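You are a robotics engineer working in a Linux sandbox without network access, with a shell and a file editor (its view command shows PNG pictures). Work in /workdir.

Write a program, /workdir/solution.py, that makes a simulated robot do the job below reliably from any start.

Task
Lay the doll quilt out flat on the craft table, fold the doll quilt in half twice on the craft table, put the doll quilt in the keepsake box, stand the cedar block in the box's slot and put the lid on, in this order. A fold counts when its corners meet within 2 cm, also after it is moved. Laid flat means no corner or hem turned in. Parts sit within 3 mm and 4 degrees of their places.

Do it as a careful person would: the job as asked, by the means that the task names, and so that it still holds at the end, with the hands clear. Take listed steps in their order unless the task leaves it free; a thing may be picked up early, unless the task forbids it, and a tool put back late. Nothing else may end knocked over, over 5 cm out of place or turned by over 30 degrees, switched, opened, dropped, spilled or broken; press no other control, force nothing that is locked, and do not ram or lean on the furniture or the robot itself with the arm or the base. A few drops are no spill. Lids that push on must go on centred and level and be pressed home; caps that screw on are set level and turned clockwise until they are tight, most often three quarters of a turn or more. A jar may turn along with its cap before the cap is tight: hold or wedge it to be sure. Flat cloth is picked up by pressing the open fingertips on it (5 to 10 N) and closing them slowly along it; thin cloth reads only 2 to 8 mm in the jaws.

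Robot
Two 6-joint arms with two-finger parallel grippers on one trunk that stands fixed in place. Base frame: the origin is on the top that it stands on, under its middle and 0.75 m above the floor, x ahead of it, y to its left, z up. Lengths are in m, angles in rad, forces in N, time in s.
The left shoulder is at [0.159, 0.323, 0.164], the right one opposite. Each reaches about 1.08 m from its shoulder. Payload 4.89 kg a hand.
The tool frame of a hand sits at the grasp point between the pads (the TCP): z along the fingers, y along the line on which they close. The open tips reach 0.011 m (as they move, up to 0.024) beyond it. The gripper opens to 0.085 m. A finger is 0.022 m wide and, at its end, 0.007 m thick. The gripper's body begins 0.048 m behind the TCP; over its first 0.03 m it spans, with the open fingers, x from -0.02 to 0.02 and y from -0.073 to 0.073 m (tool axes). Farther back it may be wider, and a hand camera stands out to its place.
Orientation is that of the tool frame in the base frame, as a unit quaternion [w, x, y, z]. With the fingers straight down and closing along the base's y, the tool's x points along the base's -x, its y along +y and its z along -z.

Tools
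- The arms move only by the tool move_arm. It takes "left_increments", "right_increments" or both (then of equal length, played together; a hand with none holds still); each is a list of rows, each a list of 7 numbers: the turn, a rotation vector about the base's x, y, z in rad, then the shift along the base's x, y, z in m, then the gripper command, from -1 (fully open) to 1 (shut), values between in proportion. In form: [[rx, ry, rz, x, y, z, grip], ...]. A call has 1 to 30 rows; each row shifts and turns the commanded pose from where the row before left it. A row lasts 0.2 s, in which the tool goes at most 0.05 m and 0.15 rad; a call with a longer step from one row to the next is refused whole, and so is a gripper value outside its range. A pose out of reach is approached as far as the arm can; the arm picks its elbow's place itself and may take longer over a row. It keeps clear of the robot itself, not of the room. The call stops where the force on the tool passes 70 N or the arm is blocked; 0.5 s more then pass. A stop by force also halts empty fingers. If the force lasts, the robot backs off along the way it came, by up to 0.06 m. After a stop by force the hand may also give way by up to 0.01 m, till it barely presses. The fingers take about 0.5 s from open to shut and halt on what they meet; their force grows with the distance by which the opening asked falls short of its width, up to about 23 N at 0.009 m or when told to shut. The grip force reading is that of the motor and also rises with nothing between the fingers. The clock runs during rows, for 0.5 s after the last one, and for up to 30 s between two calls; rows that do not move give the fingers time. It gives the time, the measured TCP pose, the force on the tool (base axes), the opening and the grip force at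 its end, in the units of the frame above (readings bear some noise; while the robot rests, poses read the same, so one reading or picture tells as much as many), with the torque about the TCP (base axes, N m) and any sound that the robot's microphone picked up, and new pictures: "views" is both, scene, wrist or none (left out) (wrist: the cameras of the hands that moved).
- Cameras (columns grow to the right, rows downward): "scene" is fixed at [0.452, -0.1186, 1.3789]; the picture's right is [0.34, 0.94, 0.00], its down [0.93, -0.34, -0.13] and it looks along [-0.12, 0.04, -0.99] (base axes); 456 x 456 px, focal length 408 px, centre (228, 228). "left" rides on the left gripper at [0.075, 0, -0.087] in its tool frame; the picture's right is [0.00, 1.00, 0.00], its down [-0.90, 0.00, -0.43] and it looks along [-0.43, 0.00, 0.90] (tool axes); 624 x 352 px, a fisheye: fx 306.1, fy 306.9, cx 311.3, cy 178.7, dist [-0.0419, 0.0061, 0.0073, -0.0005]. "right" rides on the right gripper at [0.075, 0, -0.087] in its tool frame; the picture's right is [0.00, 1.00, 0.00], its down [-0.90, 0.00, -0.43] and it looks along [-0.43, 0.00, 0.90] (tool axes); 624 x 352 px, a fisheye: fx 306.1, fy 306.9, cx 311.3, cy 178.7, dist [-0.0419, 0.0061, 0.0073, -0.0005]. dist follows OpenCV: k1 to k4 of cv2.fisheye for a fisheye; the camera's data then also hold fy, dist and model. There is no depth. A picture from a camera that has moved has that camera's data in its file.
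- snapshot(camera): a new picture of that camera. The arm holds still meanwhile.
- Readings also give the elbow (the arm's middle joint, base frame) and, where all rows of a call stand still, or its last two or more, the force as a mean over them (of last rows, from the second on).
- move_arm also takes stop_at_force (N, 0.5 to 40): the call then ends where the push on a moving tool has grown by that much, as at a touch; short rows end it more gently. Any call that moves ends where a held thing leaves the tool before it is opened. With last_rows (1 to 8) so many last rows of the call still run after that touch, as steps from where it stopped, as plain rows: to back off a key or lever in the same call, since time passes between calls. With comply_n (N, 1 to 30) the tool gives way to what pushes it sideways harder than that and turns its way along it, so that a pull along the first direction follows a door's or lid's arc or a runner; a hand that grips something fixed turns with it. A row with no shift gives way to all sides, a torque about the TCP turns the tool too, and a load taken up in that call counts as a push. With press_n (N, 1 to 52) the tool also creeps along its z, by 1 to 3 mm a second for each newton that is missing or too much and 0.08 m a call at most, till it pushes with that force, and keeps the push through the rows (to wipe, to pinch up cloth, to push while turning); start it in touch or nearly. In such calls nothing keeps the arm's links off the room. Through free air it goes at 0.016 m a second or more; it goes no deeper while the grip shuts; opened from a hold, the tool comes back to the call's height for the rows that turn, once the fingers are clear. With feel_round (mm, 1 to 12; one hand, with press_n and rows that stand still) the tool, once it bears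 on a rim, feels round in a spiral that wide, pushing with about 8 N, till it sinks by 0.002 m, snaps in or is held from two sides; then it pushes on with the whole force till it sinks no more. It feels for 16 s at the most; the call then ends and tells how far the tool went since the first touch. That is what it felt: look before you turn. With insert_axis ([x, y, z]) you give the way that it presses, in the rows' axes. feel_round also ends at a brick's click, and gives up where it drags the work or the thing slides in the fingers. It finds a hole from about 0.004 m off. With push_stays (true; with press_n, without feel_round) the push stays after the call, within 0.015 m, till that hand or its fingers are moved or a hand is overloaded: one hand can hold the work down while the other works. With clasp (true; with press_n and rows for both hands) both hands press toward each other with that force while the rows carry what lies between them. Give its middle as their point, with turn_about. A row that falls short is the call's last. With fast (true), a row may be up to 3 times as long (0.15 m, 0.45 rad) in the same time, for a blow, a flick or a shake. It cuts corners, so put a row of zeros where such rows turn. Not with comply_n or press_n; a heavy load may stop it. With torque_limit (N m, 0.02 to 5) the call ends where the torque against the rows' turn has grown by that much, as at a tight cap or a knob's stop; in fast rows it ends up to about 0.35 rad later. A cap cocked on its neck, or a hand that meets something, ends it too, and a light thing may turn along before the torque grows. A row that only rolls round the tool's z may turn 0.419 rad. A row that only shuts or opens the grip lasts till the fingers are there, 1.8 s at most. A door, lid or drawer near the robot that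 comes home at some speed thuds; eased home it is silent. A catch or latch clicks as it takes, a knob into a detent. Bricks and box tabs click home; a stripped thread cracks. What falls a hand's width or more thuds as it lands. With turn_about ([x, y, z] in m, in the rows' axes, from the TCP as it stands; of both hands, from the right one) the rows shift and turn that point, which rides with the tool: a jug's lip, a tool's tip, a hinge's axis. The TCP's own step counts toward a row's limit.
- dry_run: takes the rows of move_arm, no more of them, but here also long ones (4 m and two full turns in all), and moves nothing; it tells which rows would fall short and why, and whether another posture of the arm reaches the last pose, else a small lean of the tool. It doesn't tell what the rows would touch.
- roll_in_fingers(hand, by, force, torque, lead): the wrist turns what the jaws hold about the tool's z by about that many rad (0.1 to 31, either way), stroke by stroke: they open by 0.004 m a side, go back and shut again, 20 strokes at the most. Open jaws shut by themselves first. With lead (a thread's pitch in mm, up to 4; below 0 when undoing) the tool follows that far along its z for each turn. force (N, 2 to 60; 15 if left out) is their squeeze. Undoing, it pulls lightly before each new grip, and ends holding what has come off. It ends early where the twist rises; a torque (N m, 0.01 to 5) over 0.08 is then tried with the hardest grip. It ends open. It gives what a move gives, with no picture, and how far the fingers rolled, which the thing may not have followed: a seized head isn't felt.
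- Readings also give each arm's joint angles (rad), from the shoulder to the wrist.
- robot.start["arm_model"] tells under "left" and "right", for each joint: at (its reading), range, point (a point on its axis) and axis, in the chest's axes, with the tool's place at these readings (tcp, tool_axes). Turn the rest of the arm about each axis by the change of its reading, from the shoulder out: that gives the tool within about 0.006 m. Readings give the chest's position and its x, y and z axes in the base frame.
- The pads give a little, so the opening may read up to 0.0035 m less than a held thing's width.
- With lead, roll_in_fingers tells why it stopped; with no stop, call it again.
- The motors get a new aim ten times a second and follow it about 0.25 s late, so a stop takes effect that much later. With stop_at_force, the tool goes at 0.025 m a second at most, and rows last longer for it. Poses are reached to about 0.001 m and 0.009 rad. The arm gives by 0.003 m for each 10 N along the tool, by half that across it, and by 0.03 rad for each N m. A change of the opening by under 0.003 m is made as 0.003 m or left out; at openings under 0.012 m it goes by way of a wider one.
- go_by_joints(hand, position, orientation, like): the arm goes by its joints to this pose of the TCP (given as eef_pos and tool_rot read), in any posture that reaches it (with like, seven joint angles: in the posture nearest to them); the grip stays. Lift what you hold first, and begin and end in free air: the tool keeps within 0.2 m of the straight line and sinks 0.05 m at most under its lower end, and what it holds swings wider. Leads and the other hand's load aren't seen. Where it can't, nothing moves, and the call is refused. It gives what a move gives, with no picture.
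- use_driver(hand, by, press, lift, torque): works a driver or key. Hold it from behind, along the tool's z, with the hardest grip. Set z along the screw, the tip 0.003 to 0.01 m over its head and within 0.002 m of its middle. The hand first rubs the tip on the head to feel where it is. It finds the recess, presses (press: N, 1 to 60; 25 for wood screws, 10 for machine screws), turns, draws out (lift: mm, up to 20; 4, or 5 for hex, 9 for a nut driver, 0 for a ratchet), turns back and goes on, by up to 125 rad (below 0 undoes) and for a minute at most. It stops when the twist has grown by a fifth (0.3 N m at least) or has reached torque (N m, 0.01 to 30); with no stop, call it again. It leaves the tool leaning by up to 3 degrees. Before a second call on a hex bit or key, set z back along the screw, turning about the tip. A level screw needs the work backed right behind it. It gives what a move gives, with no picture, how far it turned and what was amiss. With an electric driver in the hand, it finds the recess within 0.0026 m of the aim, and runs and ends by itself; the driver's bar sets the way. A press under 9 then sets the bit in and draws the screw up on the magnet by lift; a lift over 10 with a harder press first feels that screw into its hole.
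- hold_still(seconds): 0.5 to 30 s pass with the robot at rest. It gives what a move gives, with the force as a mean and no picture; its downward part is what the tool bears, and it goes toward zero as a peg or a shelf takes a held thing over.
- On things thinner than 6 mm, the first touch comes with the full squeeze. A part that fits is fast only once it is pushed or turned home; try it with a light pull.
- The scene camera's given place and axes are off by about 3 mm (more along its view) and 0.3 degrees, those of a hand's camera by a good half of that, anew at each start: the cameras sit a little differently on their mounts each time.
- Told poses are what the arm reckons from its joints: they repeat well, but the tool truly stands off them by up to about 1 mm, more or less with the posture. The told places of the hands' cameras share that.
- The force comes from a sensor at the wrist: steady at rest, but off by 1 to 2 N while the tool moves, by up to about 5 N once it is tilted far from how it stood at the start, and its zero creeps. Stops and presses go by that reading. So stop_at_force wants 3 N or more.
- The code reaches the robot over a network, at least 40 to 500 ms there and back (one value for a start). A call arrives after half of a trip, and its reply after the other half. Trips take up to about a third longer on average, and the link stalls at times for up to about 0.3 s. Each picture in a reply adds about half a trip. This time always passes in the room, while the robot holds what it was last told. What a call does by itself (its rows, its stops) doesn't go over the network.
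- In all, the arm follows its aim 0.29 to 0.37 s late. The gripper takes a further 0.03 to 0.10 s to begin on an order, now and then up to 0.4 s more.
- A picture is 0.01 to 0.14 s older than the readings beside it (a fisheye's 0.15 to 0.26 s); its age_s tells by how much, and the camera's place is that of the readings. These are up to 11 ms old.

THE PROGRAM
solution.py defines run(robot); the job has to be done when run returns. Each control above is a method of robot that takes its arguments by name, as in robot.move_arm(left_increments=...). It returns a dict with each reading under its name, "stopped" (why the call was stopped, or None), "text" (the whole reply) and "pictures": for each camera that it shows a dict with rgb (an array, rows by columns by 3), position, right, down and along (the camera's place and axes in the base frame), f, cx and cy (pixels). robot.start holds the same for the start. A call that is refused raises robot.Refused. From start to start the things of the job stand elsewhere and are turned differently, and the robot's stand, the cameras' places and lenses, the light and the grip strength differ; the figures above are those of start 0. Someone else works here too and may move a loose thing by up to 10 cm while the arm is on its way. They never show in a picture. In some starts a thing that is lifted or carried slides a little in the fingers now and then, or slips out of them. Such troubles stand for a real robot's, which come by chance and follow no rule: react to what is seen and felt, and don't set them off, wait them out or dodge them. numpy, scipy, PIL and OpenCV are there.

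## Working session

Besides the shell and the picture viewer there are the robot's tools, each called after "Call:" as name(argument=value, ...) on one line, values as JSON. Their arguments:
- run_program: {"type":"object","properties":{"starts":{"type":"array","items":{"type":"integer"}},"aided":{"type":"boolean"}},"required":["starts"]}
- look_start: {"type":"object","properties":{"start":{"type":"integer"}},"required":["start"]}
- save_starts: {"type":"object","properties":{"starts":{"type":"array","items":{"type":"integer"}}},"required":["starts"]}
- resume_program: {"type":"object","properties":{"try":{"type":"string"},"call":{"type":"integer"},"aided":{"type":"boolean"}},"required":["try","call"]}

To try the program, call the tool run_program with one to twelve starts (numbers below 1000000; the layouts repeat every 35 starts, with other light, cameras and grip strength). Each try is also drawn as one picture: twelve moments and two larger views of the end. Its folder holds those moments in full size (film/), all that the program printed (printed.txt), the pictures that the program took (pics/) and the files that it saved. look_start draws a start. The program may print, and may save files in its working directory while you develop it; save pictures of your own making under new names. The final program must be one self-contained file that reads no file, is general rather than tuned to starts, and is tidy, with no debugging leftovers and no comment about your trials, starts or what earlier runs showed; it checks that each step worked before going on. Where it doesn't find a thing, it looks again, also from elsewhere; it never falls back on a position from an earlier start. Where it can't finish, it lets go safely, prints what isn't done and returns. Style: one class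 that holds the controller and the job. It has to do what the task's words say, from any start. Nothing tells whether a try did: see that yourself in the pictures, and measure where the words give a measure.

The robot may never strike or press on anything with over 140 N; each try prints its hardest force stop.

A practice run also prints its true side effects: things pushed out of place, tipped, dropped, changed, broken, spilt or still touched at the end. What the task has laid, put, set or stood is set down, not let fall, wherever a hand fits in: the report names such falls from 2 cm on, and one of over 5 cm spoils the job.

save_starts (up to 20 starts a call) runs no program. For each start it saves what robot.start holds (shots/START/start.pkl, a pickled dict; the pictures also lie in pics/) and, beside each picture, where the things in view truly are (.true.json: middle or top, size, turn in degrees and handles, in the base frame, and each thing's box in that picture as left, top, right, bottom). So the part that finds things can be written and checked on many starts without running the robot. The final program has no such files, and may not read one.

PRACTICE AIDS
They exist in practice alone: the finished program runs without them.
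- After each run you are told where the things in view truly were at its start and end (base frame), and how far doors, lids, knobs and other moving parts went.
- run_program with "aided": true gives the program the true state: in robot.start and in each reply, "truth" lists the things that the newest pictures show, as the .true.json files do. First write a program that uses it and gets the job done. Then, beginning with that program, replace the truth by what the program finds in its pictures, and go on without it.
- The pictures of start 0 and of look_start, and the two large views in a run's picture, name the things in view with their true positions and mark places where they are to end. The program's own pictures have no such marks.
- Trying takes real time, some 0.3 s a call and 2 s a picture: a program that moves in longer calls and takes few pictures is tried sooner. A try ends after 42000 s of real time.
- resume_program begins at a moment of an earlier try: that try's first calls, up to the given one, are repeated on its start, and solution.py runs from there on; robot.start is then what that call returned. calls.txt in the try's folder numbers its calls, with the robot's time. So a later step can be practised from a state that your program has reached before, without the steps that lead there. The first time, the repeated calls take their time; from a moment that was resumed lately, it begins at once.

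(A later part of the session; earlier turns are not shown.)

```bash
cd /workdir && cat src/50_quilt_steps.py
```

```text
    # ------------------------------------------------------------------ handling the quilt

    def has_cloth(self, hand, thickest=0.01):
        return self.jaw[hand] == 0 and 0.0017 < self.opening(hand) < thickest

    def pinch_edges(self, holds, width, thickness=0.003):
        """For each {hand: (point on an edge, outward bearing, spin)}, sweeps the edge up between the fingers.

        The inner finger presses the cloth down and stays; the outer one bears on the table and closes.
        """
        level, step_up = {hand: 0.035 for hand in holds}, {hand: thickness for hand in holds}

        def at(hand, opening):
            point, outward, spin = holds[hand]
            out = unit(outward)
            lean = out * np.degrees(np.arcsin(step_up[hand] / (opening + 0.007)))
            return self.tip_at(point - out * (width - 0.004), level[hand] + step_up[hand] / 2, spin, lean, opening, -out)

        def load(hand):
            force, torque = self.wrench(hand) - zero[hand]
            return force[2], np.array([-torque[1], torque[0]]) @ unit(holds[hand][1]) / max(force[2], 3)

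        self.move({hand: at(hand, width) for hand in holds}, jaw=width, wait=2)
        zero = {hand: self.wrench(hand) for hand in holds}
        for hand in holds:
            before = self.pose(hand)[2]
            self.touch(hand, 0.045)
            level[hand] += self.pose(hand)[2] - before
        for trial in range(7):
            loads = {hand: load(hand) for hand in holds}
            if trial and all(abs(force - 10) < 2.5 and abs(lever - 0.005) < 0.008 for force, lever in loads.values()):
                break
            steps = {}
            for hand, (force, lever) in loads.items():
                start = at(hand, width)
                level[hand] -= 0.0003 * (10 - force)
                step_up[hand] -= 0.02 * np.clip(lever - 0.005, -0.03, 0.03) * (trial > 0)
                steps[hand] = [(start, width)] + [(at(hand, width), width)] * 3
            self.play(steps)
        self.robot.note('  edge', {h: np.round([level[h] * 1000, step_up[h] * 1000, load(h)[0], load(h)[1] * 1000], 1).tolist() for h in holds})
        # The arm answers later than the fingers, so its rows lead theirs by one.
        openings = np.linspace(width, 0.013, round((width - 0.013) / 0.004) + 1)
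        self.play({hand: [(at(hand, ahead) + [0, 0, 1e-5 * i, 0, 0, 0], opening) for i, (ahead, opening)
                          in enumerate(zip([*openings, 0.013], [width, *openings]))] for hand in holds})
        steps = {}
        for hand in holds:
            start = self.pose(hand)
            eased = start + [*unit(holds[hand][1]) * -0.005, 0.0003 * (load(hand)[0] - 7), 0, 0, 0]
            steps[hand] = [(start, 0.013)] + [(eased, 0.013)] * 2 + [(eased + [0, 0, 1e-4, 0, 0, 0], 0)] * 3
        self.play(steps)
        self.try_move({hand: self.shifted(hand, z=0.004) * [1, 1, 1, 1, 0, 0] for hand in holds}, wait=1)
        self.robot.note('  pinched', {h: self.opening(h) for h in holds})

    def pinch_tops(self, poses):
        """At each {hand: pose}, presses both fingertips on the cloth and gathers its top layer between them."""
        self.travel({hand: [*pose[:2], 0.045, *pose[3:]] for hand, pose in poses.items()}, jaw=0.04)
        for hand in poses:
            self.touch(hand, 0.04)
            self.play({hand: [(self.pose(hand), width) for width in (*np.linspace(0.04, 0, 7), 0, 0)]}, press_n=7)
            self.try_move({hand: self.shifted(hand, z=0.004)})
        self.robot.note('  top pinched', {h: self.opening(h) for h in poses})
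        if not all(map(self.has_cloth, poses)):
            raise RuntimeError("the cloth did not stay in the fingers")

    def take_hem(self, holds):
        """Takes the hem at these points, each hand trying again till it has a good hold."""
        for width in (0.04, 0.044, 0.04, 0.048):
            missing = {hand: hold for hand, hold in holds.items() if not self.has_cloth(hand)}
            if not missing:
                return
            if any(self.jaw[hand] == 0 for hand in missing):
                self.grip(missing, width, rows=2)
            self.travel({hand: [*point, 0.11, spin, 0, 0] for hand, (point, _, spin) in missing.items()},
                        height=0.11 if len(missing) < len(holds) else 0.16, jaw=width)
            for hand, (point, outward, spin) in missing.items():
                self.robot.tag = 'close'
                point, outward = self.confirm_hem(hand, point, outward)
                missing[hand] = point, outward, self.spin_for(hand, point, spin + wrap(outward - spin - 90, 180))
            self.pinch_edges(missing, width)
        if not all(map(self.has_cloth, holds)):
            raise RuntimeError("the hem did not stay in the fingers")

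    def abreast(self, hands, middle, z, spread, across=90):
        """Upright poses side by side, the left hand at the bearing `across` from the right, cameras outward."""
        poses = {}
        for hand in hands:
            point = middle + SIDE[hand] * spread / 2 * unit(across)
            spin = np.clip(across - 180 * (hand == "left"), *self.heading(hand, point) + np.array([-165, 165]))
            poses[hand] = np.array([*point, z, spin, 0, 0])
        return poses

    def move_through(self, stations, **options):
        self.move({hand: [station[hand] for station in stations] for hand in stations[0]}, **options)

    def stretch(self, widest):
        """Draws the left hand away from the right till the cloth between them is taut; gives their distance."""
        offset = (self.pose("left") - self.pose("right"))[:2]
        away = unit(bearing(offset)) * max(widest - length(offset), 0.001)
        self.try_move({"left": self.shifted("left", *away)}, stop_at_force=3)
        return length((self.pose("left") - self.pose("right"))[:2])

    def slip_off(self, ways, width=OPEN):
        """Opens a little and sweeps on in each {hand: direction}, which also wipes the held edge flat."""
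        self.play({hand: [(self.pose(hand), self.opening(hand) + 0.017)] * 3 for hand in ways})
        self.try_move({hand: self.shifted(hand, *0.03 * way, 0.017) for hand, way in ways.items()}, speed=0.07)
        self.grip(ways, width, rows=3)
        self.try_move({hand: self.shifted(hand, z=0.1) for hand in ways})

    def spread_out(self, hands, toward):
        """Lifts the quilt till it hangs, and draws it out over the table along x."""
        spread = 0.12
        self.move({hand: self.shifted(hand, z=0.03) for hand in hands}, speed=0.1)
        if len(hands) == 2:
            offset = (self.pose("left") - self.pose("right"))[:2]
            middle, spread = (self.pose("left") + self.pose("right"))[:2] / 2, length(offset)
            across = 90 + wrap(bearing(offset) - 90)
            goal = np.array([WORK[0] - 0.08 * toward, WORK[1] + (spread - 0.33) / 4])
            self.move_through([self.abreast(hands, middle + (goal - middle) * t, 0.06 + 0.12 * t, spread,
                                            across + (90 - across) * t) for t in np.linspace(0.2, 1, 5)], speed=0.12)
            spread = self.stretch(QUILT - 0.01)
        self.robot.note('  spread', spread)
        start, end = WORK + np.array([(0.21, 0), (-0.205, 0)] if toward < 0 else [(-0.245, -0.03), (0.17, 0)])
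        self.move_through([self.abreast(hands, start + (end - start) * t, z, spread) for t, z in (
            (0.22, 0.38), (0, 0.42), (0.01, 0.385), (0.145, 0.345), (0.385, 0.27), (0.72, 0.13), (0.93, 0.04),
            (1, 0.031))], speed=0.12)
        self.slip_off(dict.fromkeys(hands, np.array([toward, 0])))

    def drag(self, start, end, spread, *across):
        """Presses two fingertips on the quilt, on either side of the start, and slides it to the end."""
        self.travel(self.abreast(HANDS, start, 0.045, spread, across[0]), jaw=0)
        for _ in range(4):
            for hand in HANDS:
                self.touch(hand, 0.03)
            self.play({hand: [(self.pose(hand), 0)] * 3 for hand in HANDS}, press_n=5)
            goals = {hand: self.abreast(HANDS, end, self.pose(hand)[2], spread, across[-1])[hand] for hand in HANDS}
            arrived = self.try_move(goals, speed=0.05, press_n=5)
            self.robot.note('  dragged', arrived, {h: self.wrench(h)[0] for h in HANDS})
            self.move({hand: self.shifted(hand, z=0.05 if arrived else 0.01) for hand in HANDS})
            if arrived:
                return
        raise RuntimeError("the quilt could not be slid along the table")

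    def smooth(self, toward):
        """Draws an open quilt back by the hem that was laid first, which unrolls the hem that was held."""
        view = self.survey()
        self.robot.note('laid', self.robot.n, self.state['clock'], self.robot.quilt(), 'corners', len(view.corners), 'open %.2f' % view.openness, 'toward', toward)
        if view.openness < 0.75 or len(view.hem) < 80:
            return False
        corners = self.frame(view.hem, -0.015)
        first, second = corners[np.argsort(toward * corners[:, 0])[:2]]
        start, across, spread = (first + second) / 2, bearing(first - second) % 180, QUILT - 0.11
        if (abs(length(first - second) + 0.025 - QUILT) > 0.02
                or any(length(view.hem - start - side * spread / 2 * unit(across)).min() > 0.02 for side in (1, -1))):
            return False
        way = unit(across + 90 * toward) * np.clip(0.208 - abs(start[0] - 0.44), 0.02, 0.06)
        self.drag(start, start + way, spread, across)
        self.park("right")
        return True

    def stroke_tip(self, corner, outward):
        """Strokes down the tip of a corner that stands up."""
        hand, other = HANDS if corner[1] > WORK[1] else HANDS[::-1]
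        self.park(other)
        self.travel(self.abreast([hand], corner - 0.05 * outward, 0.03, 0), jaw=0)
        self.try_move(self.abreast([hand], corner - 0.008 * outward, 0.03, 0), speed=0.04)
        self.touch(hand, 0.01)
        self.park(hand)

    def finish_flat(self):
        """The corners of the quilt's field, if no hem or corner is turned in once raised tips are stroked down."""
        field, blunt = self.flat_field(self.survey())
        self.robot.note('smoothed', self.robot.n, self.state['clock'], self.robot.quilt(), np.round(blunt * 1000))
        if 0.009 < blunt.max() < 0.023:
            for corner in field[blunt > 0.009]:
                outward = unit(bearing(corner - field.mean(0)))
                self.stroke_tip(corner + BORDER * 2 ** 0.5 * outward, outward)
            field, blunt = self.flat_field(self.survey())
            self.robot.note('stroked', self.robot.n, self.state['clock'], self.robot.quilt(), np.round(blunt * 1000))
        return field if blunt.max() < 0.0125 else None

    def flatten(self, tangled):
        """Spreads the quilt out till it lies flat, and gives the corners of its field."""
        for attempt in range(12):
            self.robot.tag = 'survey'
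            view = self.survey()
            holds, toward = self.choose_holds(view, 0.003 * min(attempt, 6))
            self.robot.keep((holds, toward))
            # A pinch of the top layer alone parts layers that a hold on the hem would keep together.
            tangled = (tangled or attempt == 7) and view.openness < 0.6
            pinch = self.choose_pinch(view) if tangled or not holds else None
            hands = list(pinch or holds)
            try:
                self.park(*(hand for hand in HANDS if hand not in hands))
                if pinch:
                    self.pinch_tops(pinch)
                else:
                    self.take_hem(holds)
                self.spread_out(hands, toward)
                self.park("right")
                self.robot.tag = 'survey'
                field = self.finish_flat() if self.smooth(toward) else None
                if field is not None:
                    return field
                tangled = False
            except RuntimeError as error:
                print("Spreading the quilt again:", error)
                self.let_go()
                tangled = True
        raise RuntimeError("the quilt could not be laid flat")

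    def fold_once(self, field):
        """Lifts the quilt by the middles of two hems, so that its halves hang together, and lays them down.

        The cloth has a grain, so the crease always runs the same way across its pattern.
        """
        field = self.measure_field(field)
        crease = field[:2].mean(0) - field[2:].mean(0)
        across, spread = 135 + wrap(bearing(crease) - 135, 180), length(crease) + 2 * (BORDER - 0.02)
        self.robot.note('  across', across, self.dev_red)
        self.pinch_tops(self.abreast(HANDS, field.mean(0), 0, spread, across))
        self.move({hand: self.shifted(hand, z=0.03) for hand in HANDS}, speed=0.1)
        spread = self.stretch(QUILT - 0.02)
        middle = (self.pose("left") + self.pose("right"))[:2] / 2
        goal = FOLDED + [0, 0.2]
        self.robot.note('  spread', spread)
        self.move_through([self.abreast(HANDS, middle + (goal - middle) * t, 0.27, spread, across + (180 - across) * t)
                           for t in np.linspace(0, 1, 7)], speed=0.12, wait=2)
        self.move_through([self.abreast(HANDS, goal - [0, along], z, spread, 180) for along, z in (
            (0, 0.215), (0.07, 0.18), (0.15, 0.125), (0.25, 0.04), (0.28, 0.031))], speed=0.12)
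        # The far end of the crease is left standing, for the right hand to take again.
        self.slip_off({"left": unit(-90), "right": 0.25 * unit(-90)})

    def take_end(self, outline):
        """Takes both layers of the half-folded quilt's far end; gives the left hand's point and the hands' distance.

        The right hand pinches the crease beside that end and raises it. The left one puts a
        finger under the raised end and runs it along to the hems.
        """
        _, crease, hems, _ = outline
        across = bearing(hems - crease)
        ahead, aside = unit(across - 90), unit(across)
        pinch = crease - 0.022 * ahead
        self.travel({"left": [*(hems + 0.1 * aside), 0.15, across - 180, 0, 0],
                     "right": [*pinch, 0.1, across - 90, 0, 0]}, jaw=0.034)
        self.pinch_edges({"right": (pinch, across + 180, across - 90)}, 0.034)
        if not self.has_cloth("right"):
            raise RuntimeError("the crease did not stay in the fingers")
        self.move({"right": [self.tip_at(pinch + 0.025 * aside + inward * unit(across + 27), z, across - 90, -lean * aside)
                             for inward, z, lean in ((0.008, 0.04, 15), (0.025, 0.085, 35))]}, speed=0.1)
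        self.move({"left": [*hems, 0.12, across - 180, 0, 0]}, jaw=0.07)
        seen = self.sight_corner(hems, across + 180)
        self.robot.note('  far corner', hems, seen, across)
        self.dev_snap('raised')

        def under(point, z, opening=0.07):
            return self.tip_at(point, z, across - 180, 48 * ahead, opening, ahead)

        entry, hold = crease + 0.086 * aside, seen - 0.005 * aside - 0.038 * ahead
        self.move({"left": [under(hems + 0.03 * ahead, 0.07), under(entry + 0.03 * ahead, 0.03),
                            under(entry + 0.015 * ahead, 0.0065)]})
        entry -= 0.038 * ahead
        self.move({"left": [under(entry, 0.0065), under(0.7 * entry + 0.3 * hold, 0.016), under(hold, 0.016)]},
                  speed=0.05)
        self.shut_onto(lambda opening: {"left": under(hold, 0.016, opening)}, 0.07)
        self.dev_snap('shut')
        return hold, np.hypot((hold - pinch) @ aside - 0.047, 0.069) - 0.01

    def shut_onto(self, poses, width):
        """Shuts the fingers onto the one that lies under the cloth; poses(opening) keeps that one still."""
        openings = [*np.linspace(width, 0.012, 6), 0.003, 0, 0, 0, 0]
        self.play({hand: [(poses(ahead)[hand], opening) for ahead, opening in zip(openings, [width, *openings])]
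                   for hand in poses(0)})
        if not all(self.has_cloth(hand, 0.016) for hand in poses(0)):
            raise RuntimeError("the quilt's end is not in the fingers")

    def fold_twice(self, outline):
        """Carries the far end of the half-folded quilt over onto its near end."""
        start, spread = self.take_end(outline)
        across = bearing(outline[3] - outline[0])
        ahead, aside = unit(across - 90), unit(across)
        inset = 0.011 + (outline[2] - start) @ unit(bearing(outline[2] - outline[1]))

        def station(t, corner):
            point = start + (corner - inset * aside + 0.032 * ahead - start) * t
            z = 0.016 + 0.2 * min(t, 1 - t)
            return {"left": self.tip_at(point, z, across - 180, (48 - 73 * t) * ahead),
                    "right": self.tip_at(point - spread * aside, z + 0.002, across - 90 + 180 * t,
                                         -(35 + 15 * np.sin(np.pi * t)) * aside)}

        corner = outline[3]
        self.move({"right": station(0, corner)["right"]}, speed=0.1)
        self.move_through([station(t, corner) for t in np.linspace(0.125, 0.75, 6)], speed=0.1)
        self.dev_snap('apex')
        corner = self.sight_corner(corner, across - 90)
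        self.robot.note('  corner', corner)
        self.move_through([station(t, corner) for t in (0.875, 1)], speed=0.1)
        self.dev_snap('down')
        self.slip_off({"left": -ahead, "right": -aside}, 0.04)
        self.dev_snap('off')

    def feel_edge(self):
        """The x of the table's far edge."""
        self.travel({"left": self.tip_at((0.8, 0.1), 0.015, 0)}, jaw=0)
        if self.touch("left", 0.027) or self.try_move({"left": self.shifted("left", x=-0.2)}, stop_at_force=3):
            raise RuntimeError("the table's edge was not found")
        edge = self.pose("left")[0] - 0.0155
        self.robot.note('  table edge', edge, self.wrench('left')[0])
        self.move({"left": [self.shifted("left", x=0.01), self.shifted("left", x=0.01, z=0.1)]})
        return edge

    def crease_hold(self, middle, z, lean, across=90, width=0.0):
        """Poses with the farther fingertips on either side of the middle; hands that lean ahead also lean apart."""
        ahead, aside = unit(across - 90), unit(across)
        return {hand: self.tip_at(middle + side * GRIP_SPREAD / 2 * aside, z, across - 90 - side * (90 - 0.2 * lean),
                                  lean * (ahead + 0.6 * side * aside), width, ahead) for hand, side in SIDE.items()}

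    def take_crease(self, outline):
        """Slides the folded quilt's crease over the table's edge and takes all layers there by their faces."""
        across = bearing(outline[2] - outline[1])
        edge = np.array([self.edge, FOLDED[1]])
        self.drag(outline[1:3].mean(0) - 0.055 * unit(across - 90), edge + [OVERHANG - 0.055, 0], GRIP_SPREAD, across, 90)
        self.dev_snap('dragged')
        self.move(self.crease_hold(edge + [OVERHANG + 0.008, 0], 0.04, 38, width=OPEN), jaw=OPEN)
        self.move_through([self.crease_hold(edge + [x, 0], z, 38, width=OPEN) for x, z in (
            (OVERHANG + 0.008, -0.01), (0.028, -0.03), (0.008, -0.03), (0.005, 0.008))], speed=0.06)
        self.dev_snap('up')
        hold = edge + [0.005, 0]
        self.shut_onto(lambda opening: self.crease_hold(hold, 0.008, 38, width=opening), OPEN)
        # A round crease can prop the left jaws open, and the inner layers would slide out: it is rolled flat.
        for _ in range(5):
            width = self.opening("left")
            if width < 0.009:
                break
            self.robot.note('  propped', self.opening("left"), self.opening("right"))
            for lean, opening, jaw in ((18, width, width + 0.007), (46, width + 0.007, 0)):
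                self.move({"left": self.crease_hold(hold, 0.008, lean, width=opening)["left"]}, speed=0.03, wait=1)
                self.grip(["left"], jaw)
        self.dev_snap('shut')
        return edge

    def box_quilt(self, outline):
        """Lifts the folded quilt by its crease and draws it over the box's near rim onto the floor."""
        edge = self.take_crease(outline)
        self.move_through([self.crease_hold(edge - [back, 0], z, lean) for back, z, lean in (
            (0.01, 0.06, 25), (0.055, 0.13, 10), (0.125, 0.19, 0), (0.145, 0.26, 0))], speed=0.1)
        self.dev_snap('hang')
        across = 90 + wrap(self.box[2], 180)
        ahead, goal = unit(across - 90), placed(self.box, (0, -0.019))
        self.move(self.crease_hold(goal - 0.17 * ahead, 0.26, 0, across), speed=0.1, wait=4)
        self.dev_snap('before')
        self.move_through([self.crease_hold(goal + along * ahead, z, 0, across) for along, z in (
            (-0.17, 0.17), (-0.1, 0.16), (-0.035, 0.135), (-0.015, 0.105), (0.058, 0.024))], speed=0.08)
        self.dev_snap('down')
        self.slip_off(dict.fromkeys(HANDS, ahead), 0.03)
        self.dev_snap('off')

    def dev_fold(self, folds, outline, fitted, excess, bare, whole, tip):
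        R = self.robot
        if 'doll quilt' not in R.truth: return R.note('FOLD', R.tag, R.n, excess * 1000, round(bare * 1000), whole)
        c = np.array(R.truth['doll quilt']['own_corners'])
        d = c[np.argsort(c[:, 0])]
        t = length(d[::2] - d[1::2]).max() if folds == 1 else length(c[:, None] - c).max()
        c = c[np.argsort(c[:, 2])]
        R.note('FOLD', R.tag, R.n, self.state['clock'], 'true', round(t * 1000), 'excess', np.round(excess * 1000), 'bare', round(bare * 1000), 'whole %.2f' % whole, 'tip', round(tip * 1000), 'corners', np.round((c - c[0] * [1, 1, 0] * (folds - 1)) * 1000).astype(int).tolist())

    def dev_snap(self, tag):
        R = self.robot
        if 'doll quilt' not in R.truth: return
        old, R.tag = R.tag, tag
        R.snapshot(camera='left')
        if tag in ('shut', 'down', 'off'): R.snapshot(camera='right')
        c = np.array(R.truth['doll quilt']['own_corners'])
        tips = [self.pose(h)[:3] + attitude(*self.pose(h)[3:])[:, 2] * self.overhang(self.opening(h)) for h in HANDS]
        R.note('   ', tag, R.n, 'tips', *np.round(np.array(tips) * 1000).astype(int).tolist(), 'w', *[self.opening(h) for h in HANDS], 'f', *[self.wrench(h)[0] for h in HANDS], 'corners', *np.round(c * 1000).astype(int).tolist())
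        R.tag = old
```

```bash
cd /workdir && cat src/30_cameras.py src/45_find_quilt.py src/70_job.py
```

```text
    # ------------------------------------------------------------------ cameras

    @staticmethod
    def project(picture, points):
        offset = points - picture["position"]
        x, y, z = (offset @ picture[axis] for axis in ("right", "down", "along"))
        radius = np.hypot(x, y) + 1e-12
        angle = np.minimum(np.arctan2(radius, z), 1.5)
        scale = angle * np.polyval([*picture["dist"][::-1], 1], angle ** 2) / radius
        return np.stack([picture["cx"] + picture["f"] * x * scale,
                         picture["cy"] + picture["fy"] * y * scale], -1) - 0.5

    def sample(self, picture, points, z):
        """(redness, blueness, brightness) against the table's at points of a level plane; 0 if unseen."""
        points = np.concatenate([points, np.full(points.shape[:-1] + (1,), z)], -1)
        pixels = self.project(picture, points).astype(np.float32).reshape(len(points), -1, 2)
        return cv2.remap(picture["colour"], pixels, None, cv2.INTER_LINEAR).reshape(points.shape)

    @staticmethod
    def grid(centre, half, step):
        offsets = [np.arange(-h, h + step / 2, step) for h in np.broadcast_to(half, 2)]
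        return np.asarray(centre[:2]) + np.stack(np.meshgrid(*offsets, indexing="ij"), -1)

    def develop(self, hand, picture):
        """Adds to a picture its colours as log ratios, with the camera's tint of the table taken off."""
        for key in ("position", "right", "down", "along"):
            picture[key] = np.asarray(picture[key], float)
        log = np.log(cv2.GaussianBlur(picture["rgb"].astype(np.float32), (0, 0), 0.6) + 8)
        red, green, blue = np.moveaxis(log, -1, 0)
        picture["colour"] = np.dstack([red - green, blue - green, green])
        if hand not in self.tint:
            seen = self.sample(picture, self.grid((0.38, 0.08), (0.28, 0.52), 0.005), 0).reshape(-1, 3)
            glare = seen[:, 0] + seen[:, 2] > np.log(254)
            seen = seen[(seen[:, 0] < 0.27) & (seen[:, 1] < 0) & (seen[:, 2] > 4.2) & ~glare]
            self.tint[hand] = np.median(seen, 0)
        picture["colour"] -= self.tint[hand]
        return picture

    def snap(self, hand):
        self.state = self.robot.hold_still(seconds=0.5)
        return self.develop(hand, dict(self.robot.snapshot(camera=hand)["pictures"][hand]))

    def look(self, hand, spot, height, spin=None):
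        """A picture from straight above the spot, which then lies clear of the open fingers."""
        spin = self.spin_for(hand, spot, self.heading(hand, spot) + 90 * SIDE[hand] if spin is None else spin)
        lean = 13 * unit(spin)
        position = np.array([*spot[:2], height]) - attitude(spin, *lean) @ CAMERA_MOUNT
        self.travel({hand: [*position, spin, *lean]}, height=min(0.2, position[2]), jaw=OPEN)
        return self.snap(hand)

    @staticmethod
    def wood(colour):
        red, blue = colour[..., 0], colour[..., 1]
        return np.clip(np.minimum(red + blue, 3 * red) / 0.2, 0, 1)
    # ------------------------------------------------------------------ seeing the quilt

    def cloth_map(self, picture, centre, half, step, z=0.003):
        """A plan view of the quilt: its red binding, its blue border and all that it covers."""
        points = self.grid(centre, half, step)
        redness, blueness, brightness = np.moveaxis(self.sample(picture, points, z), -1, 0)
        rays = np.insert(points, 2, z, -1) - picture["position"]
        clear = (rays @ picture["down"] < 0.14 * (rays @ picture["along"])) & (points[..., 0] > 0.12)
        red = np.clip(np.minimum(redness, 0.74 * (redness + blueness)) / 0.65, 0, 1) * clear
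        blue = np.clip(np.minimum(blueness, 0.6 * (blueness - redness)) / 0.46, 0, 1) * clear
        tinted = np.uint8((blueness > 0.045) & clear | (red > 0.45))
        disc = np.uint8(length(self.grid((0, 0), round(0.004 / step), 1)) < 0.004 / step + 0.5)
        count, labels = cv2.connectedComponents(cv2.morphologyEx(tinted, cv2.MORPH_CLOSE, disc))
        vivid = np.bincount(labels.ravel(), (np.maximum(red, blue) > 0.6).ravel(), count + 1)[1:]
        covered = binary_fill_holes(labels == 1 + vivid.argmax()) & (vivid.max() * step ** 2 > 0.0002)
        contrast = brightness + np.maximum(redness, blueness).clip(0) + np.abs(redness) + 2 * np.abs(blueness)
        return SimpleNamespace(points=points, step=step, red=red, blue=blue, covered=covered,
                               contrast=np.minimum(contrast, 0.5))

    @staticmethod
    def read(view, layer, points):
        """The values of one of a plan view's layers at these points."""
        index = (np.asarray(points) - view.points[0, 0]) / view.step
        return map_coordinates(np.float32(layer), np.moveaxis(index, -1, 0), order=1)

    def find_hems(self, view):
        """Points on the edge wherever a thin red binding runs beside the border, with outward bearings."""
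        offsets = self.grid((0, 0), round(0.026 / view.step) * view.step, view.step)

        def band(layer, outward, inner, outer):
            inside = np.minimum(0.007 - np.abs(offsets @ unit(outward + 90)),
                                (outer - inner) / 2 - np.abs(offsets @ unit(outward) - (outer + inner) / 2))
            kernel = np.clip(inside / view.step + 0.5, 0, 1)
            return cv2.filter2D(layer, -1, kernel / kernel.sum(), borderType=cv2.BORDER_CONSTANT)

        turns = np.arange(0, 360, 7.5)
        binding = np.array([band(view.red, turn, -0.006, 0) - band(view.red, turn, 0.002, 0.008) for turn in turns])
        border = np.array([band(view.blue, turn, -0.02, -0.008) - 0.3 for turn in turns])
        scores = np.sqrt(binding.clip(0) * border.clip(0))
        score, outward = scores.max(0), turns[scores.argmax(0)]
        ridge = np.all([score >= self.read(view, score, view.points + side * view.step * unit(outward))
                        for side in (-1, 1)], 0)
        order = np.argsort(-score[ridge])[:np.sum(score[ridge] > 0.27)]
        points, outward, chosen = view.points[ridge][order], outward[ridge][order], []
        for i, point in enumerate(points):
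            if np.all(length(points[chosen] - point) > 0.006):
                chosen.append(i)
        points, outward = points[chosen], outward[chosen]
        offset = points - points[:, None]
        in_line = ((length(offset) < 0.014) & (np.abs(wrap(outward - outward[:, None])) < 20)
                   & (np.abs((offset * unit(outward)).sum(-1)) < 0.003))
        return points[in_line.sum(1) > 1], outward[in_line.sum(1) > 1]

    def find_corners(self, view, points, outward):
        """The quilt's own corners: red tips at which two hems meet."""
        normals, tips = unit(outward), []
        turn = wrap(outward - outward[:, None])
        for i, j in np.argwhere((turn > 65) & (turn < 130) & (length(points - points[:, None]) < 0.05)):
            tip = np.linalg.solve(normals[[i, j]], (normals * points).sum(1)[[i, j]])
            arms = (tip - points[i]) @ unit(outward[i] + 90), (points[j] - tip) @ unit(outward[j] + 90)
            middle = unit(outward[i] + turn[i, j] / 2)
            binding = np.linspace(tip - 0.005 * middle, points[[i, j]] - 0.003 * normals[[i, j]], 6)
            if (0.016 < min(arms) and max(arms) < 0.04 and self.read(view, view.red, binding).min() > 0.3
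                    and self.read(view, view.red, binding[-1] + 1.5 * (tip - points[[i, j]])).max() < 0.3
                    and self.read(view, view.blue, [tip - 0.021 * middle])[0] > 0.55):
                tips.append(tip)
        tips, corners = np.reshape(tips, (-1, 2)), []
        while len(tips):
            near = length(tips - tips[0]) < 0.02
            corners.append(np.median(tips[near], 0))
            tips = tips[~near]
        return np.reshape(corners, (-1, 2))

    def see_quilt(self, picture, centre, half, step):
        view = self.cloth_map(picture, centre, half, step)
        view.hem, view.outward = self.find_hems(view)
        view.corners = self.find_corners(view, view.hem, view.outward)
        view.openness = view.covered.sum() * (step / QUILT) ** 2
        return view

    def survey(self):
        """The whole quilt, seen from high above it."""
        aim = WORK
        for other in ((0.45, 0.3), (0.45, -0.2), WORK, WORK, WORK, WORK):
            hand = "left" if aim[1] > -0.03 else "right"
            view = self.see_quilt(self.look(hand, aim, 0.63, 90 * SIDE[hand]), aim, (0.33, 0.25), 0.002)
            seen = view.points[view.covered]
            if len(seen):
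                other = WORK[0], (seen[:, 1].min() + seen[:, 1].max()) / 2
                if np.abs(seen[:, 1] - aim[1]).max() < 0.22 or abs(other[1] - aim[1]) < 0.01:
                    return view
            self.park(hand)
            aim = np.array(other)
        raise RuntimeError("the quilt was not found")

    @staticmethod
    def frame(points, margin=0.0):
        """The corners of the smallest rectangle round the points, anticlockwise from the near right."""
        middle, sides, yaw = cv2.minAreaRect(np.float32(points * 1000))
        corners = cv2.boxPoints((middle, np.add(sides, 2000 * margin), yaw)).astype(float) / 1000
        return corners[np.argsort(bearing(corners - corners.mean(0)))]

    def flat_field(self, view):
        """The corners of the field inside the border, and how far the quilt's own corners fall short.

        Where a hem is turned in, they fall short by the whole quilt.
        """
        crumpled = None, np.full(4, QUILT)
        if view.openness < 0.8 or len(view.hem) < 100:
            return crumpled
        field = self.fit_sides(view, -view.blue, self.frame(view.hem, -BORDER))
        corners = field + BORDER * 2 ** 0.5 * unit(bearing(field - field.mean(0)))
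        binding = view.points[view.covered & (view.red > 0.35)]
        self.dev_short = [np.min(length(binding - c)) for c in corners], corners
        for start, end in zip(corners, np.roll(corners, -1, 0)):
            hem = view.hem[np.abs(wrap(view.outward + 90 - bearing(end - start))) < 25]
            line = np.linspace(start, end, 32)[3:-3]
            if abs(length(end - start) - QUILT) > 0.013 or np.min(length(line[:, None] - hem), 1, initial=1).max() > 0.013:
                return crumpled
        return field, length(corners[:, None] - binding).min(1)

    def hem_quality(self, view):
        """For each hem point, how good a hold it is: it sticks out, with room for a finger and bare table beyond."""
        offset = view.hem - view.hem[:, None]
        along = (offset * unit(view.outward + 90)[:, None]).sum(-1)
        along *= (length(offset) < 0.022) & (np.abs(wrap(view.outward - view.outward[:, None])) < 30)
        corner = np.min(length(view.hem[:, None] - view.corners), 1, initial=1)
        room = np.minimum(np.max(along, 1, initial=0), np.max(-along, 1, initial=0)) > 0.005
        heap = binary_fill_holes(cv2.morphologyEx(np.uint8(view.covered), cv2.MORPH_CLOSE, np.ones((9, 9), np.uint8)))
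        around = self.read(view, cv2.GaussianBlur(np.float32(heap), (0, 0), 0.03 / view.step), view.hem)
        beyond = self.read(view, heap, view.hem + 0.012 * unit(view.outward))
        return (0.25 * (0.45 - around) - 0.03 * (~room & (corner > 0.03)) - 0.05 * beyond
                - 1.0 * ((corner < 0.019) | (gap(self.box, view.hem) < 0.04)))

    @staticmethod
    def hem_spans(view):
        """For two hem points, the way anticlockwise along one hem from the first to the second, less its doubt."""
        offset = view.hem - view.hem[:, None]
        way, bend = length(offset), np.abs(wrap(view.outward - view.outward[:, None]))
        ahead = unit(view.outward + 90)
        linked = ((np.minimum((offset * ahead).sum(-1), (offset * ahead[:, None]).sum(-1)) > 0.35 * way)
                  & (way < 0.1) & (bend < np.minimum(25 + 1000 * way, 85)))
        for corner in view.corners:
            along, across = ((unit(view.outward + turn) * (corner - view.hem)).sum(1) for turn in (90, 0))
            along *= np.abs(across) < 0.004 + 0.2 * np.abs(along)
            linked &= ~((along[:, None] > 0) & (way > along[:, None]) | (along < 0) & (way > -along))
        doubt = 0.5 * np.maximum(way - 0.02, 0) + 0.001 * np.maximum(bend - 25, 0)
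        plain, doubted = (np.minimum(shortest_path(cost * linked), 9) for cost in (way, way + doubt))
        askew = np.maximum(*(np.abs(wrap(bearing(offset) - 90 - turn)) for turn in (view.outward, view.outward[:, None])))
        return np.where(plain < QUILT - 0.015, 2 * plain - doubted - 0.004 * np.maximum(askew - 55, 0), -9)

    def reaches(self, hand, points, spins):
        """Whether the hand can work at these points of the table."""
        own, other = (length(points - ARM_BASE * [1, side * SIDE[hand]]) for side in (1, -1))
        return ((own > 0.3) & (own < 0.88) & (other > 0.33) & (length(points) > 0.19) & (points[..., 0] < self.edge - 0.01)
                & (np.abs(wrap(spins - self.heading(hand, points))) < 160))

    def choose_holds(self, view, luck):
        """Where to take the hem, as {hand: (point, outward bearing, spin)}, and which way to lay the quilt.

        Two points far apart on one hem are best. `luck` blurs the choice, so that it does not repeat.
        """
        quality = self.hem_quality(view) + luck * self.random.normal(size=len(view.hem))
        spans, offset = self.hem_spans(view), view.hem[:, None] - view.hem
        swing = np.abs(wrap(bearing(offset) - 90))
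        options = []
        for toward, span in ((-1, spans), (1, spans.T - 0.02)):
            spins = {hand: view.outward - 90 * toward * SIDE[hand] for hand in HANDS}
            usable = {hand: quality - ~self.reaches(hand, view.hem, spins[hand]) for hand in HANDS}
            score = (span + usable["left"][:, None] + usable["right"] - 0.0003 * swing
                     - (swing > 105) - (length(offset) < 0.15))
            if score.size and score.max() > 0.08:
                options.append((score.max(), toward, dict(zip(HANDS, np.unravel_index(score.argmax(), score.shape)))))
            for hand in HANDS:
                score = (usable[hand] + 0.005 * np.sign(SIDE[hand] * (view.hem[:, 1] - WORK[1]))
                         + 0.001 * toward * (unit(view.outward)[:, 0] - 0.2))
                if score.size and score.max() > -0.5:
                    options.append((score.max() - 0.1, toward, {hand: score.argmax()}))
        _, toward, chosen = max(options, key=lambda option: option[0], default=(0, -1, {}))
        return {hand: (view.hem[i], view.outward[i],
                       self.spin_for(hand, view.hem[i], view.outward[i] - 90 * toward * SIDE[hand]))
                for hand, i in chosen.items()}, toward

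    def choose_pinch(self, view):
        """Where to pinch the top layer, as {hand: pose}: inward of the border, where it leaves no kink."""
        middle = view.points[view.covered].mean(0)
        hand = "left" if middle[1] > 0 else "right"
        points = view.points + 0.04 * unit(bearing(middle - view.points)) + self.random.uniform(-0.008, 0.008, 2)
        score = cv2.GaussianBlur(view.blue + 0.3 * view.covered, (0, 0), 0.02 / view.step)
        score *= (np.abs(gap(self.box, points)) > 0.06) & self.reaches(hand, points, self.heading(hand, points))
        if score.max() < 0.1:
            raise RuntimeError("the quilt is out of reach")
        point = points.reshape(-1, 2)[score.argmax()]
        return {hand: [*point, 0, self.heading(hand, point) + self.random.uniform(-90, 90), 0, 0]}

    def confirm_hem(self, hand, point, outward):
        """The hem point and its outward bearing, seen anew by the hand that hovers over it."""
        view = self.see_quilt(self.snap(hand), point, 0.06, 0.001)
        for corner in view.corners:
            if length(corner - point) < 0.035:
                point = corner + CORNER_HOLD * unit(bearing(point - corner))
        off = length(view.hem - point) + 0.0005 * np.maximum(np.abs(wrap(view.outward - outward)) - 25, 0)
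        if np.min(off, initial=1) > 0.035:
            raise RuntimeError("the hem is not where it was seen")
        nearest = view.hem[off.argmin()]
        near = (length(view.hem - nearest) < 0.014) & (np.abs(wrap(view.outward - view.outward[off.argmin()])) < 30)
        outward = bearing(unit(view.outward[near]).mean(0))
        point = nearest + unit(outward + 90) * np.clip((point - nearest) @ unit(outward + 90), -0.005, 0.005)
        return point + unit(outward) * np.median((view.hem[near] - point) @ unit(outward)), outward

    def fit_sides(self, view, layer, corners):
        """Moves the sides of a four-sided figure to where the layer falls off outward; gives the new corners."""
        along, across = np.linspace(0.08, 0.92, 40), np.arange(-0.014, 0.014, 0.0005)
        lines = []
        for start, end in zip(corners, np.roll(corners, -1, 0)):
            outward = unit(bearing(end - start) - 90)
            points = (start + along[:, None] * (end - start))[:, None] + across[:, None] * outward
            found = across[cv2.GaussianBlur(np.diff(self.read(view, layer, points)), (13, 1), 2.5).argmin(1)]
            first, last = least_squares(lambda p: np.interp(along, (0, 1), p) - found, [np.median(found)] * 2,
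                                        loss="cauchy", f_scale=0.001).x
            lines.append(np.cross([*start + first * outward, 1], [*end + last * outward, 1]))
        crossings = np.cross(np.roll(lines, 1, 0), lines)
        return crossings[:, :2] / crossings[:, 2:]

    def measure_field(self, field):
        """The field's corners from two views half a turn apart, beginning with the one that has the red patch."""
        middle = field.mean(0)
        views = [self.cloth_map(self.look("left", middle, 0.6, spin), middle, 0.28, 0.001) for spin in (90, -90)]
        field = np.mean([self.fit_sides(view, -view.blue, field) for view in views], 0)
        red = sum(self.read(view, cv2.blur(view.red, (45, 45)), 0.78 * field + 0.22 * middle) for view in views)
        self.dev_red = red
        return np.roll(field, -red.argmax(), 0)

    def see_folded(self, picture, spot, level):
        """The outline of all layers of the folded quilt and the top layer's own, anticlockwise from the near right."""
        view = self.cloth_map(picture, spot, (0.235, 0.15), 0.001, level + 0.005)
        vivid = np.maximum(view.red, view.blue)
        _, labels = cv2.connectedComponents(cv2.dilate(np.uint8(vivid > 0.7), None, iterations=15))
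        border = labels == np.bincount(labels.ravel(), (view.blue > 0.7).ravel()).argmax()
        border &= cv2.erode(np.uint8(vivid > 0.6), None) > 0
        if border.sum() * view.step ** 2 < 0.004:
            raise RuntimeError("the folded quilt is not where it was laid")
        view.outline = self.frame(view.points[border], 0.0015)
        inward = BORDER * 2 ** 0.5 * unit(bearing(view.outline[1] - view.outline[0]) + np.array([45, 135, 225, 315]))
        view.top = self.fit_sides(view, -view.blue, view.outline + inward) - inward
        depth, across = placed(np.array([0, 0, -bearing(inward[3])]), view.points[view.covered & (vivid > 0.5)]).T
        view.tip = np.ptp(across[depth < depth.min() + 0.003])
        return view

    def check_fold(self, hand, spot, folds, level=0.0):
        """The folded quilt's outline, once it is seen that its corners meet.

        Layers that do not lie on one another make the outline too large, stand out from under
        the top one, or break the band of its border. A corner tucked in underneath blunts the tip.
        """
        views = [self.see_folded(self.look(hand, spot, 0.36, spin), spot, level) for spin in (90, -90)]
        outline, top = np.mean([(view.outline, view.top) for view in views], 0)
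        size = QUILT / np.array([folds, 2])
        excess = length(outline - np.roll(outline, -1, 0))[:2] - size
        bare = length(top - outline)[folds + 1:].max()
        band = np.vstack([np.linspace((0.016, -0.016), end, 100) for end in ((0.016, -0.15), (size[0] - 0.02, -0.016))])
        whole = min(self.read(view, view.blue, placed(np.array([*view.top[3], bearing(top[2] - top[3])]), band)).min()
                    for view in views)
        blunt = folds == 1 and np.mean([view.tip for view in views]) > 0.018
        fitted = np.mean([self.fit_sides(view, view.contrast, view.outline) for view in views], 0)
        self.dev_fold(folds, outline, fitted, excess, bare, whole, np.mean([view.tip for view in views]))
        if np.any(np.abs(excess) > 0.07 * size + level) or bare > 0.017 or whole < 0.5 or blunt:
            raise RuntimeError("the quilt's corners do not meet")
        return outline if level else fitted

    def sight_corner(self, corner, turn):
        """A corner of the folded quilt, seen anew by the left hand; its sides run at `turn` and 90 degrees less."""
        view = self.cloth_map(self.snap("left"), corner, 0.09, 0.001)
        square = np.array([(0, 0), (0, -0.05), (0.05, -0.05), (0.05, 0)])
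        for _ in range(2):
            corner = self.fit_sides(view, view.contrast, placed(np.array([*corner, turn]), square))[0]
        return corner
    # ------------------------------------------------------------------ the job

    def let_go(self):
        """Sets down whatever the hands hold and draws them back."""
        laden = [hand for hand in HANDS if self.has_cloth(hand, 0.016)]
        if laden and self.pose(laden[0])[2] > 0.07:
            over = np.clip(WORK - np.mean([self.pose(hand)[:2] for hand in laden], 0), -0.1, 0.1)
            self.try_move({hand: self.shifted(hand, *over, 0.06 - self.pose(hand)[2]) for hand in laden}, speed=0.12)
        for hand in HANDS:
            if self.jaw[hand] == 0 and self.opening(hand) > 0.016:
                self.touch(hand, self.pose(hand)[2])
        for hand in HANDS:
            self.grip([hand], min(OPEN, self.opening(hand) + 0.02))
        for hand in HANDS:
            self.try_move({hand: self.shifted(hand, z=np.clip(0.15 - self.pose(hand)[2], 0, 0.07))}, speed=0.1)
        for hand in HANDS:
            pose, base = self.pose(hand), ARM_BASE * [1, SIDE[hand]]
            nearer = base + unit(bearing(pose[:2] - base)) * np.clip(length(pose[:2] - base) - 0.06, 0.3, 0.8)
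            self.try_move({hand: [*nearer, max(pose[2], 0.16), pose[3], 0, 0]}, speed=0.1)
        self.park(*HANDS)

    def look_round(self):
        """Notes where the box belongs, as near to where it stands as the left hand reaches, and where the table ends."""
        self.park(*HANDS)
        self.find_box()
        offset = ARM_BASE - self.box[:2]
        self.home = self.box + [*unit(bearing(offset)) * max(length(offset) - 0.875, 0), 0]
        self.edge = self.feel_edge()
        self.park("left")

    def pack_quilt(self):
        """Lays the quilt flat, folds it twice and puts it in the box."""
        self.robot.tag = 'room'
        folded, self.folded = self.folded, False
        if not folded:
            self.make_room()
        field = self.flatten(folded)
        self.folded = True
        self.robot.tag = 'field'
        self.fold_once(field)
        self.park("right")
        self.robot.tag = 'half'
        self.fold_twice(self.check_fold("left", FOLDED, 1))
        self.park("left")
        self.robot.tag = 'box'
        self.slide_box(BOX_ASIDE)
        self.park("right")
        self.robot.tag = 'quarter'
        self.box_quilt(self.check_fold("left", FOLDED - [QUILT / 4, 0], 2))
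        self.park("left")
        self.robot.tag = 'boxed'
        outline = self.check_fold("right", self.box[:2], 2, FLOOR_Z)
        if gap(self.box, outline).max() > 0 or np.max((outline - self.box[:2]) @ unit(self.box[2] + 90)) > SLOT_OFFSET - 0.012:
            raise RuntimeError("the quilt does not lie clear of the box's walls and slot")
        self.robot.tag = 'block'

    def close_box(self):
        """Slides the box back to where it stood and puts the lid on."""
        self.robot.tag = 'lid'
        self.slide_box(self.home)
        self.park("right")
        self.put_lid()
        self.park("left")

    def succeeds(self, step):
        try:
            step()
            return True
        except (RuntimeError, self.robot.Refused) as error:
            print("Failed:", error)
            self.robot.note('FAILED', self.robot.n, self.state['clock'], error)
            return False

    def persist(self, step, tries):
        """Tries a step till its checks pass, and tells whether they did."""
        for _ in range(tries):
            if self.succeeds(step):
                return True
            self.succeeds(self.let_go)
        return False

    def work(self):
        steps = [(self.look_round, 3, "finding the box and the table's edge"),
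                 (self.pack_quilt, 6, "laying the quilt flat, folding it twice and putting it in the box"),
                 (self.put_block, 6, "standing the cedar block in the slot"),
                 (self.close_box, 6, "putting the lid on")]
        for done, (step, tries, _) in enumerate(steps):
            if not self.persist(step, tries):
                print("Not done:", "; ".join(name for _, _, name in steps[done:]))
                return
        print("Done.")
```

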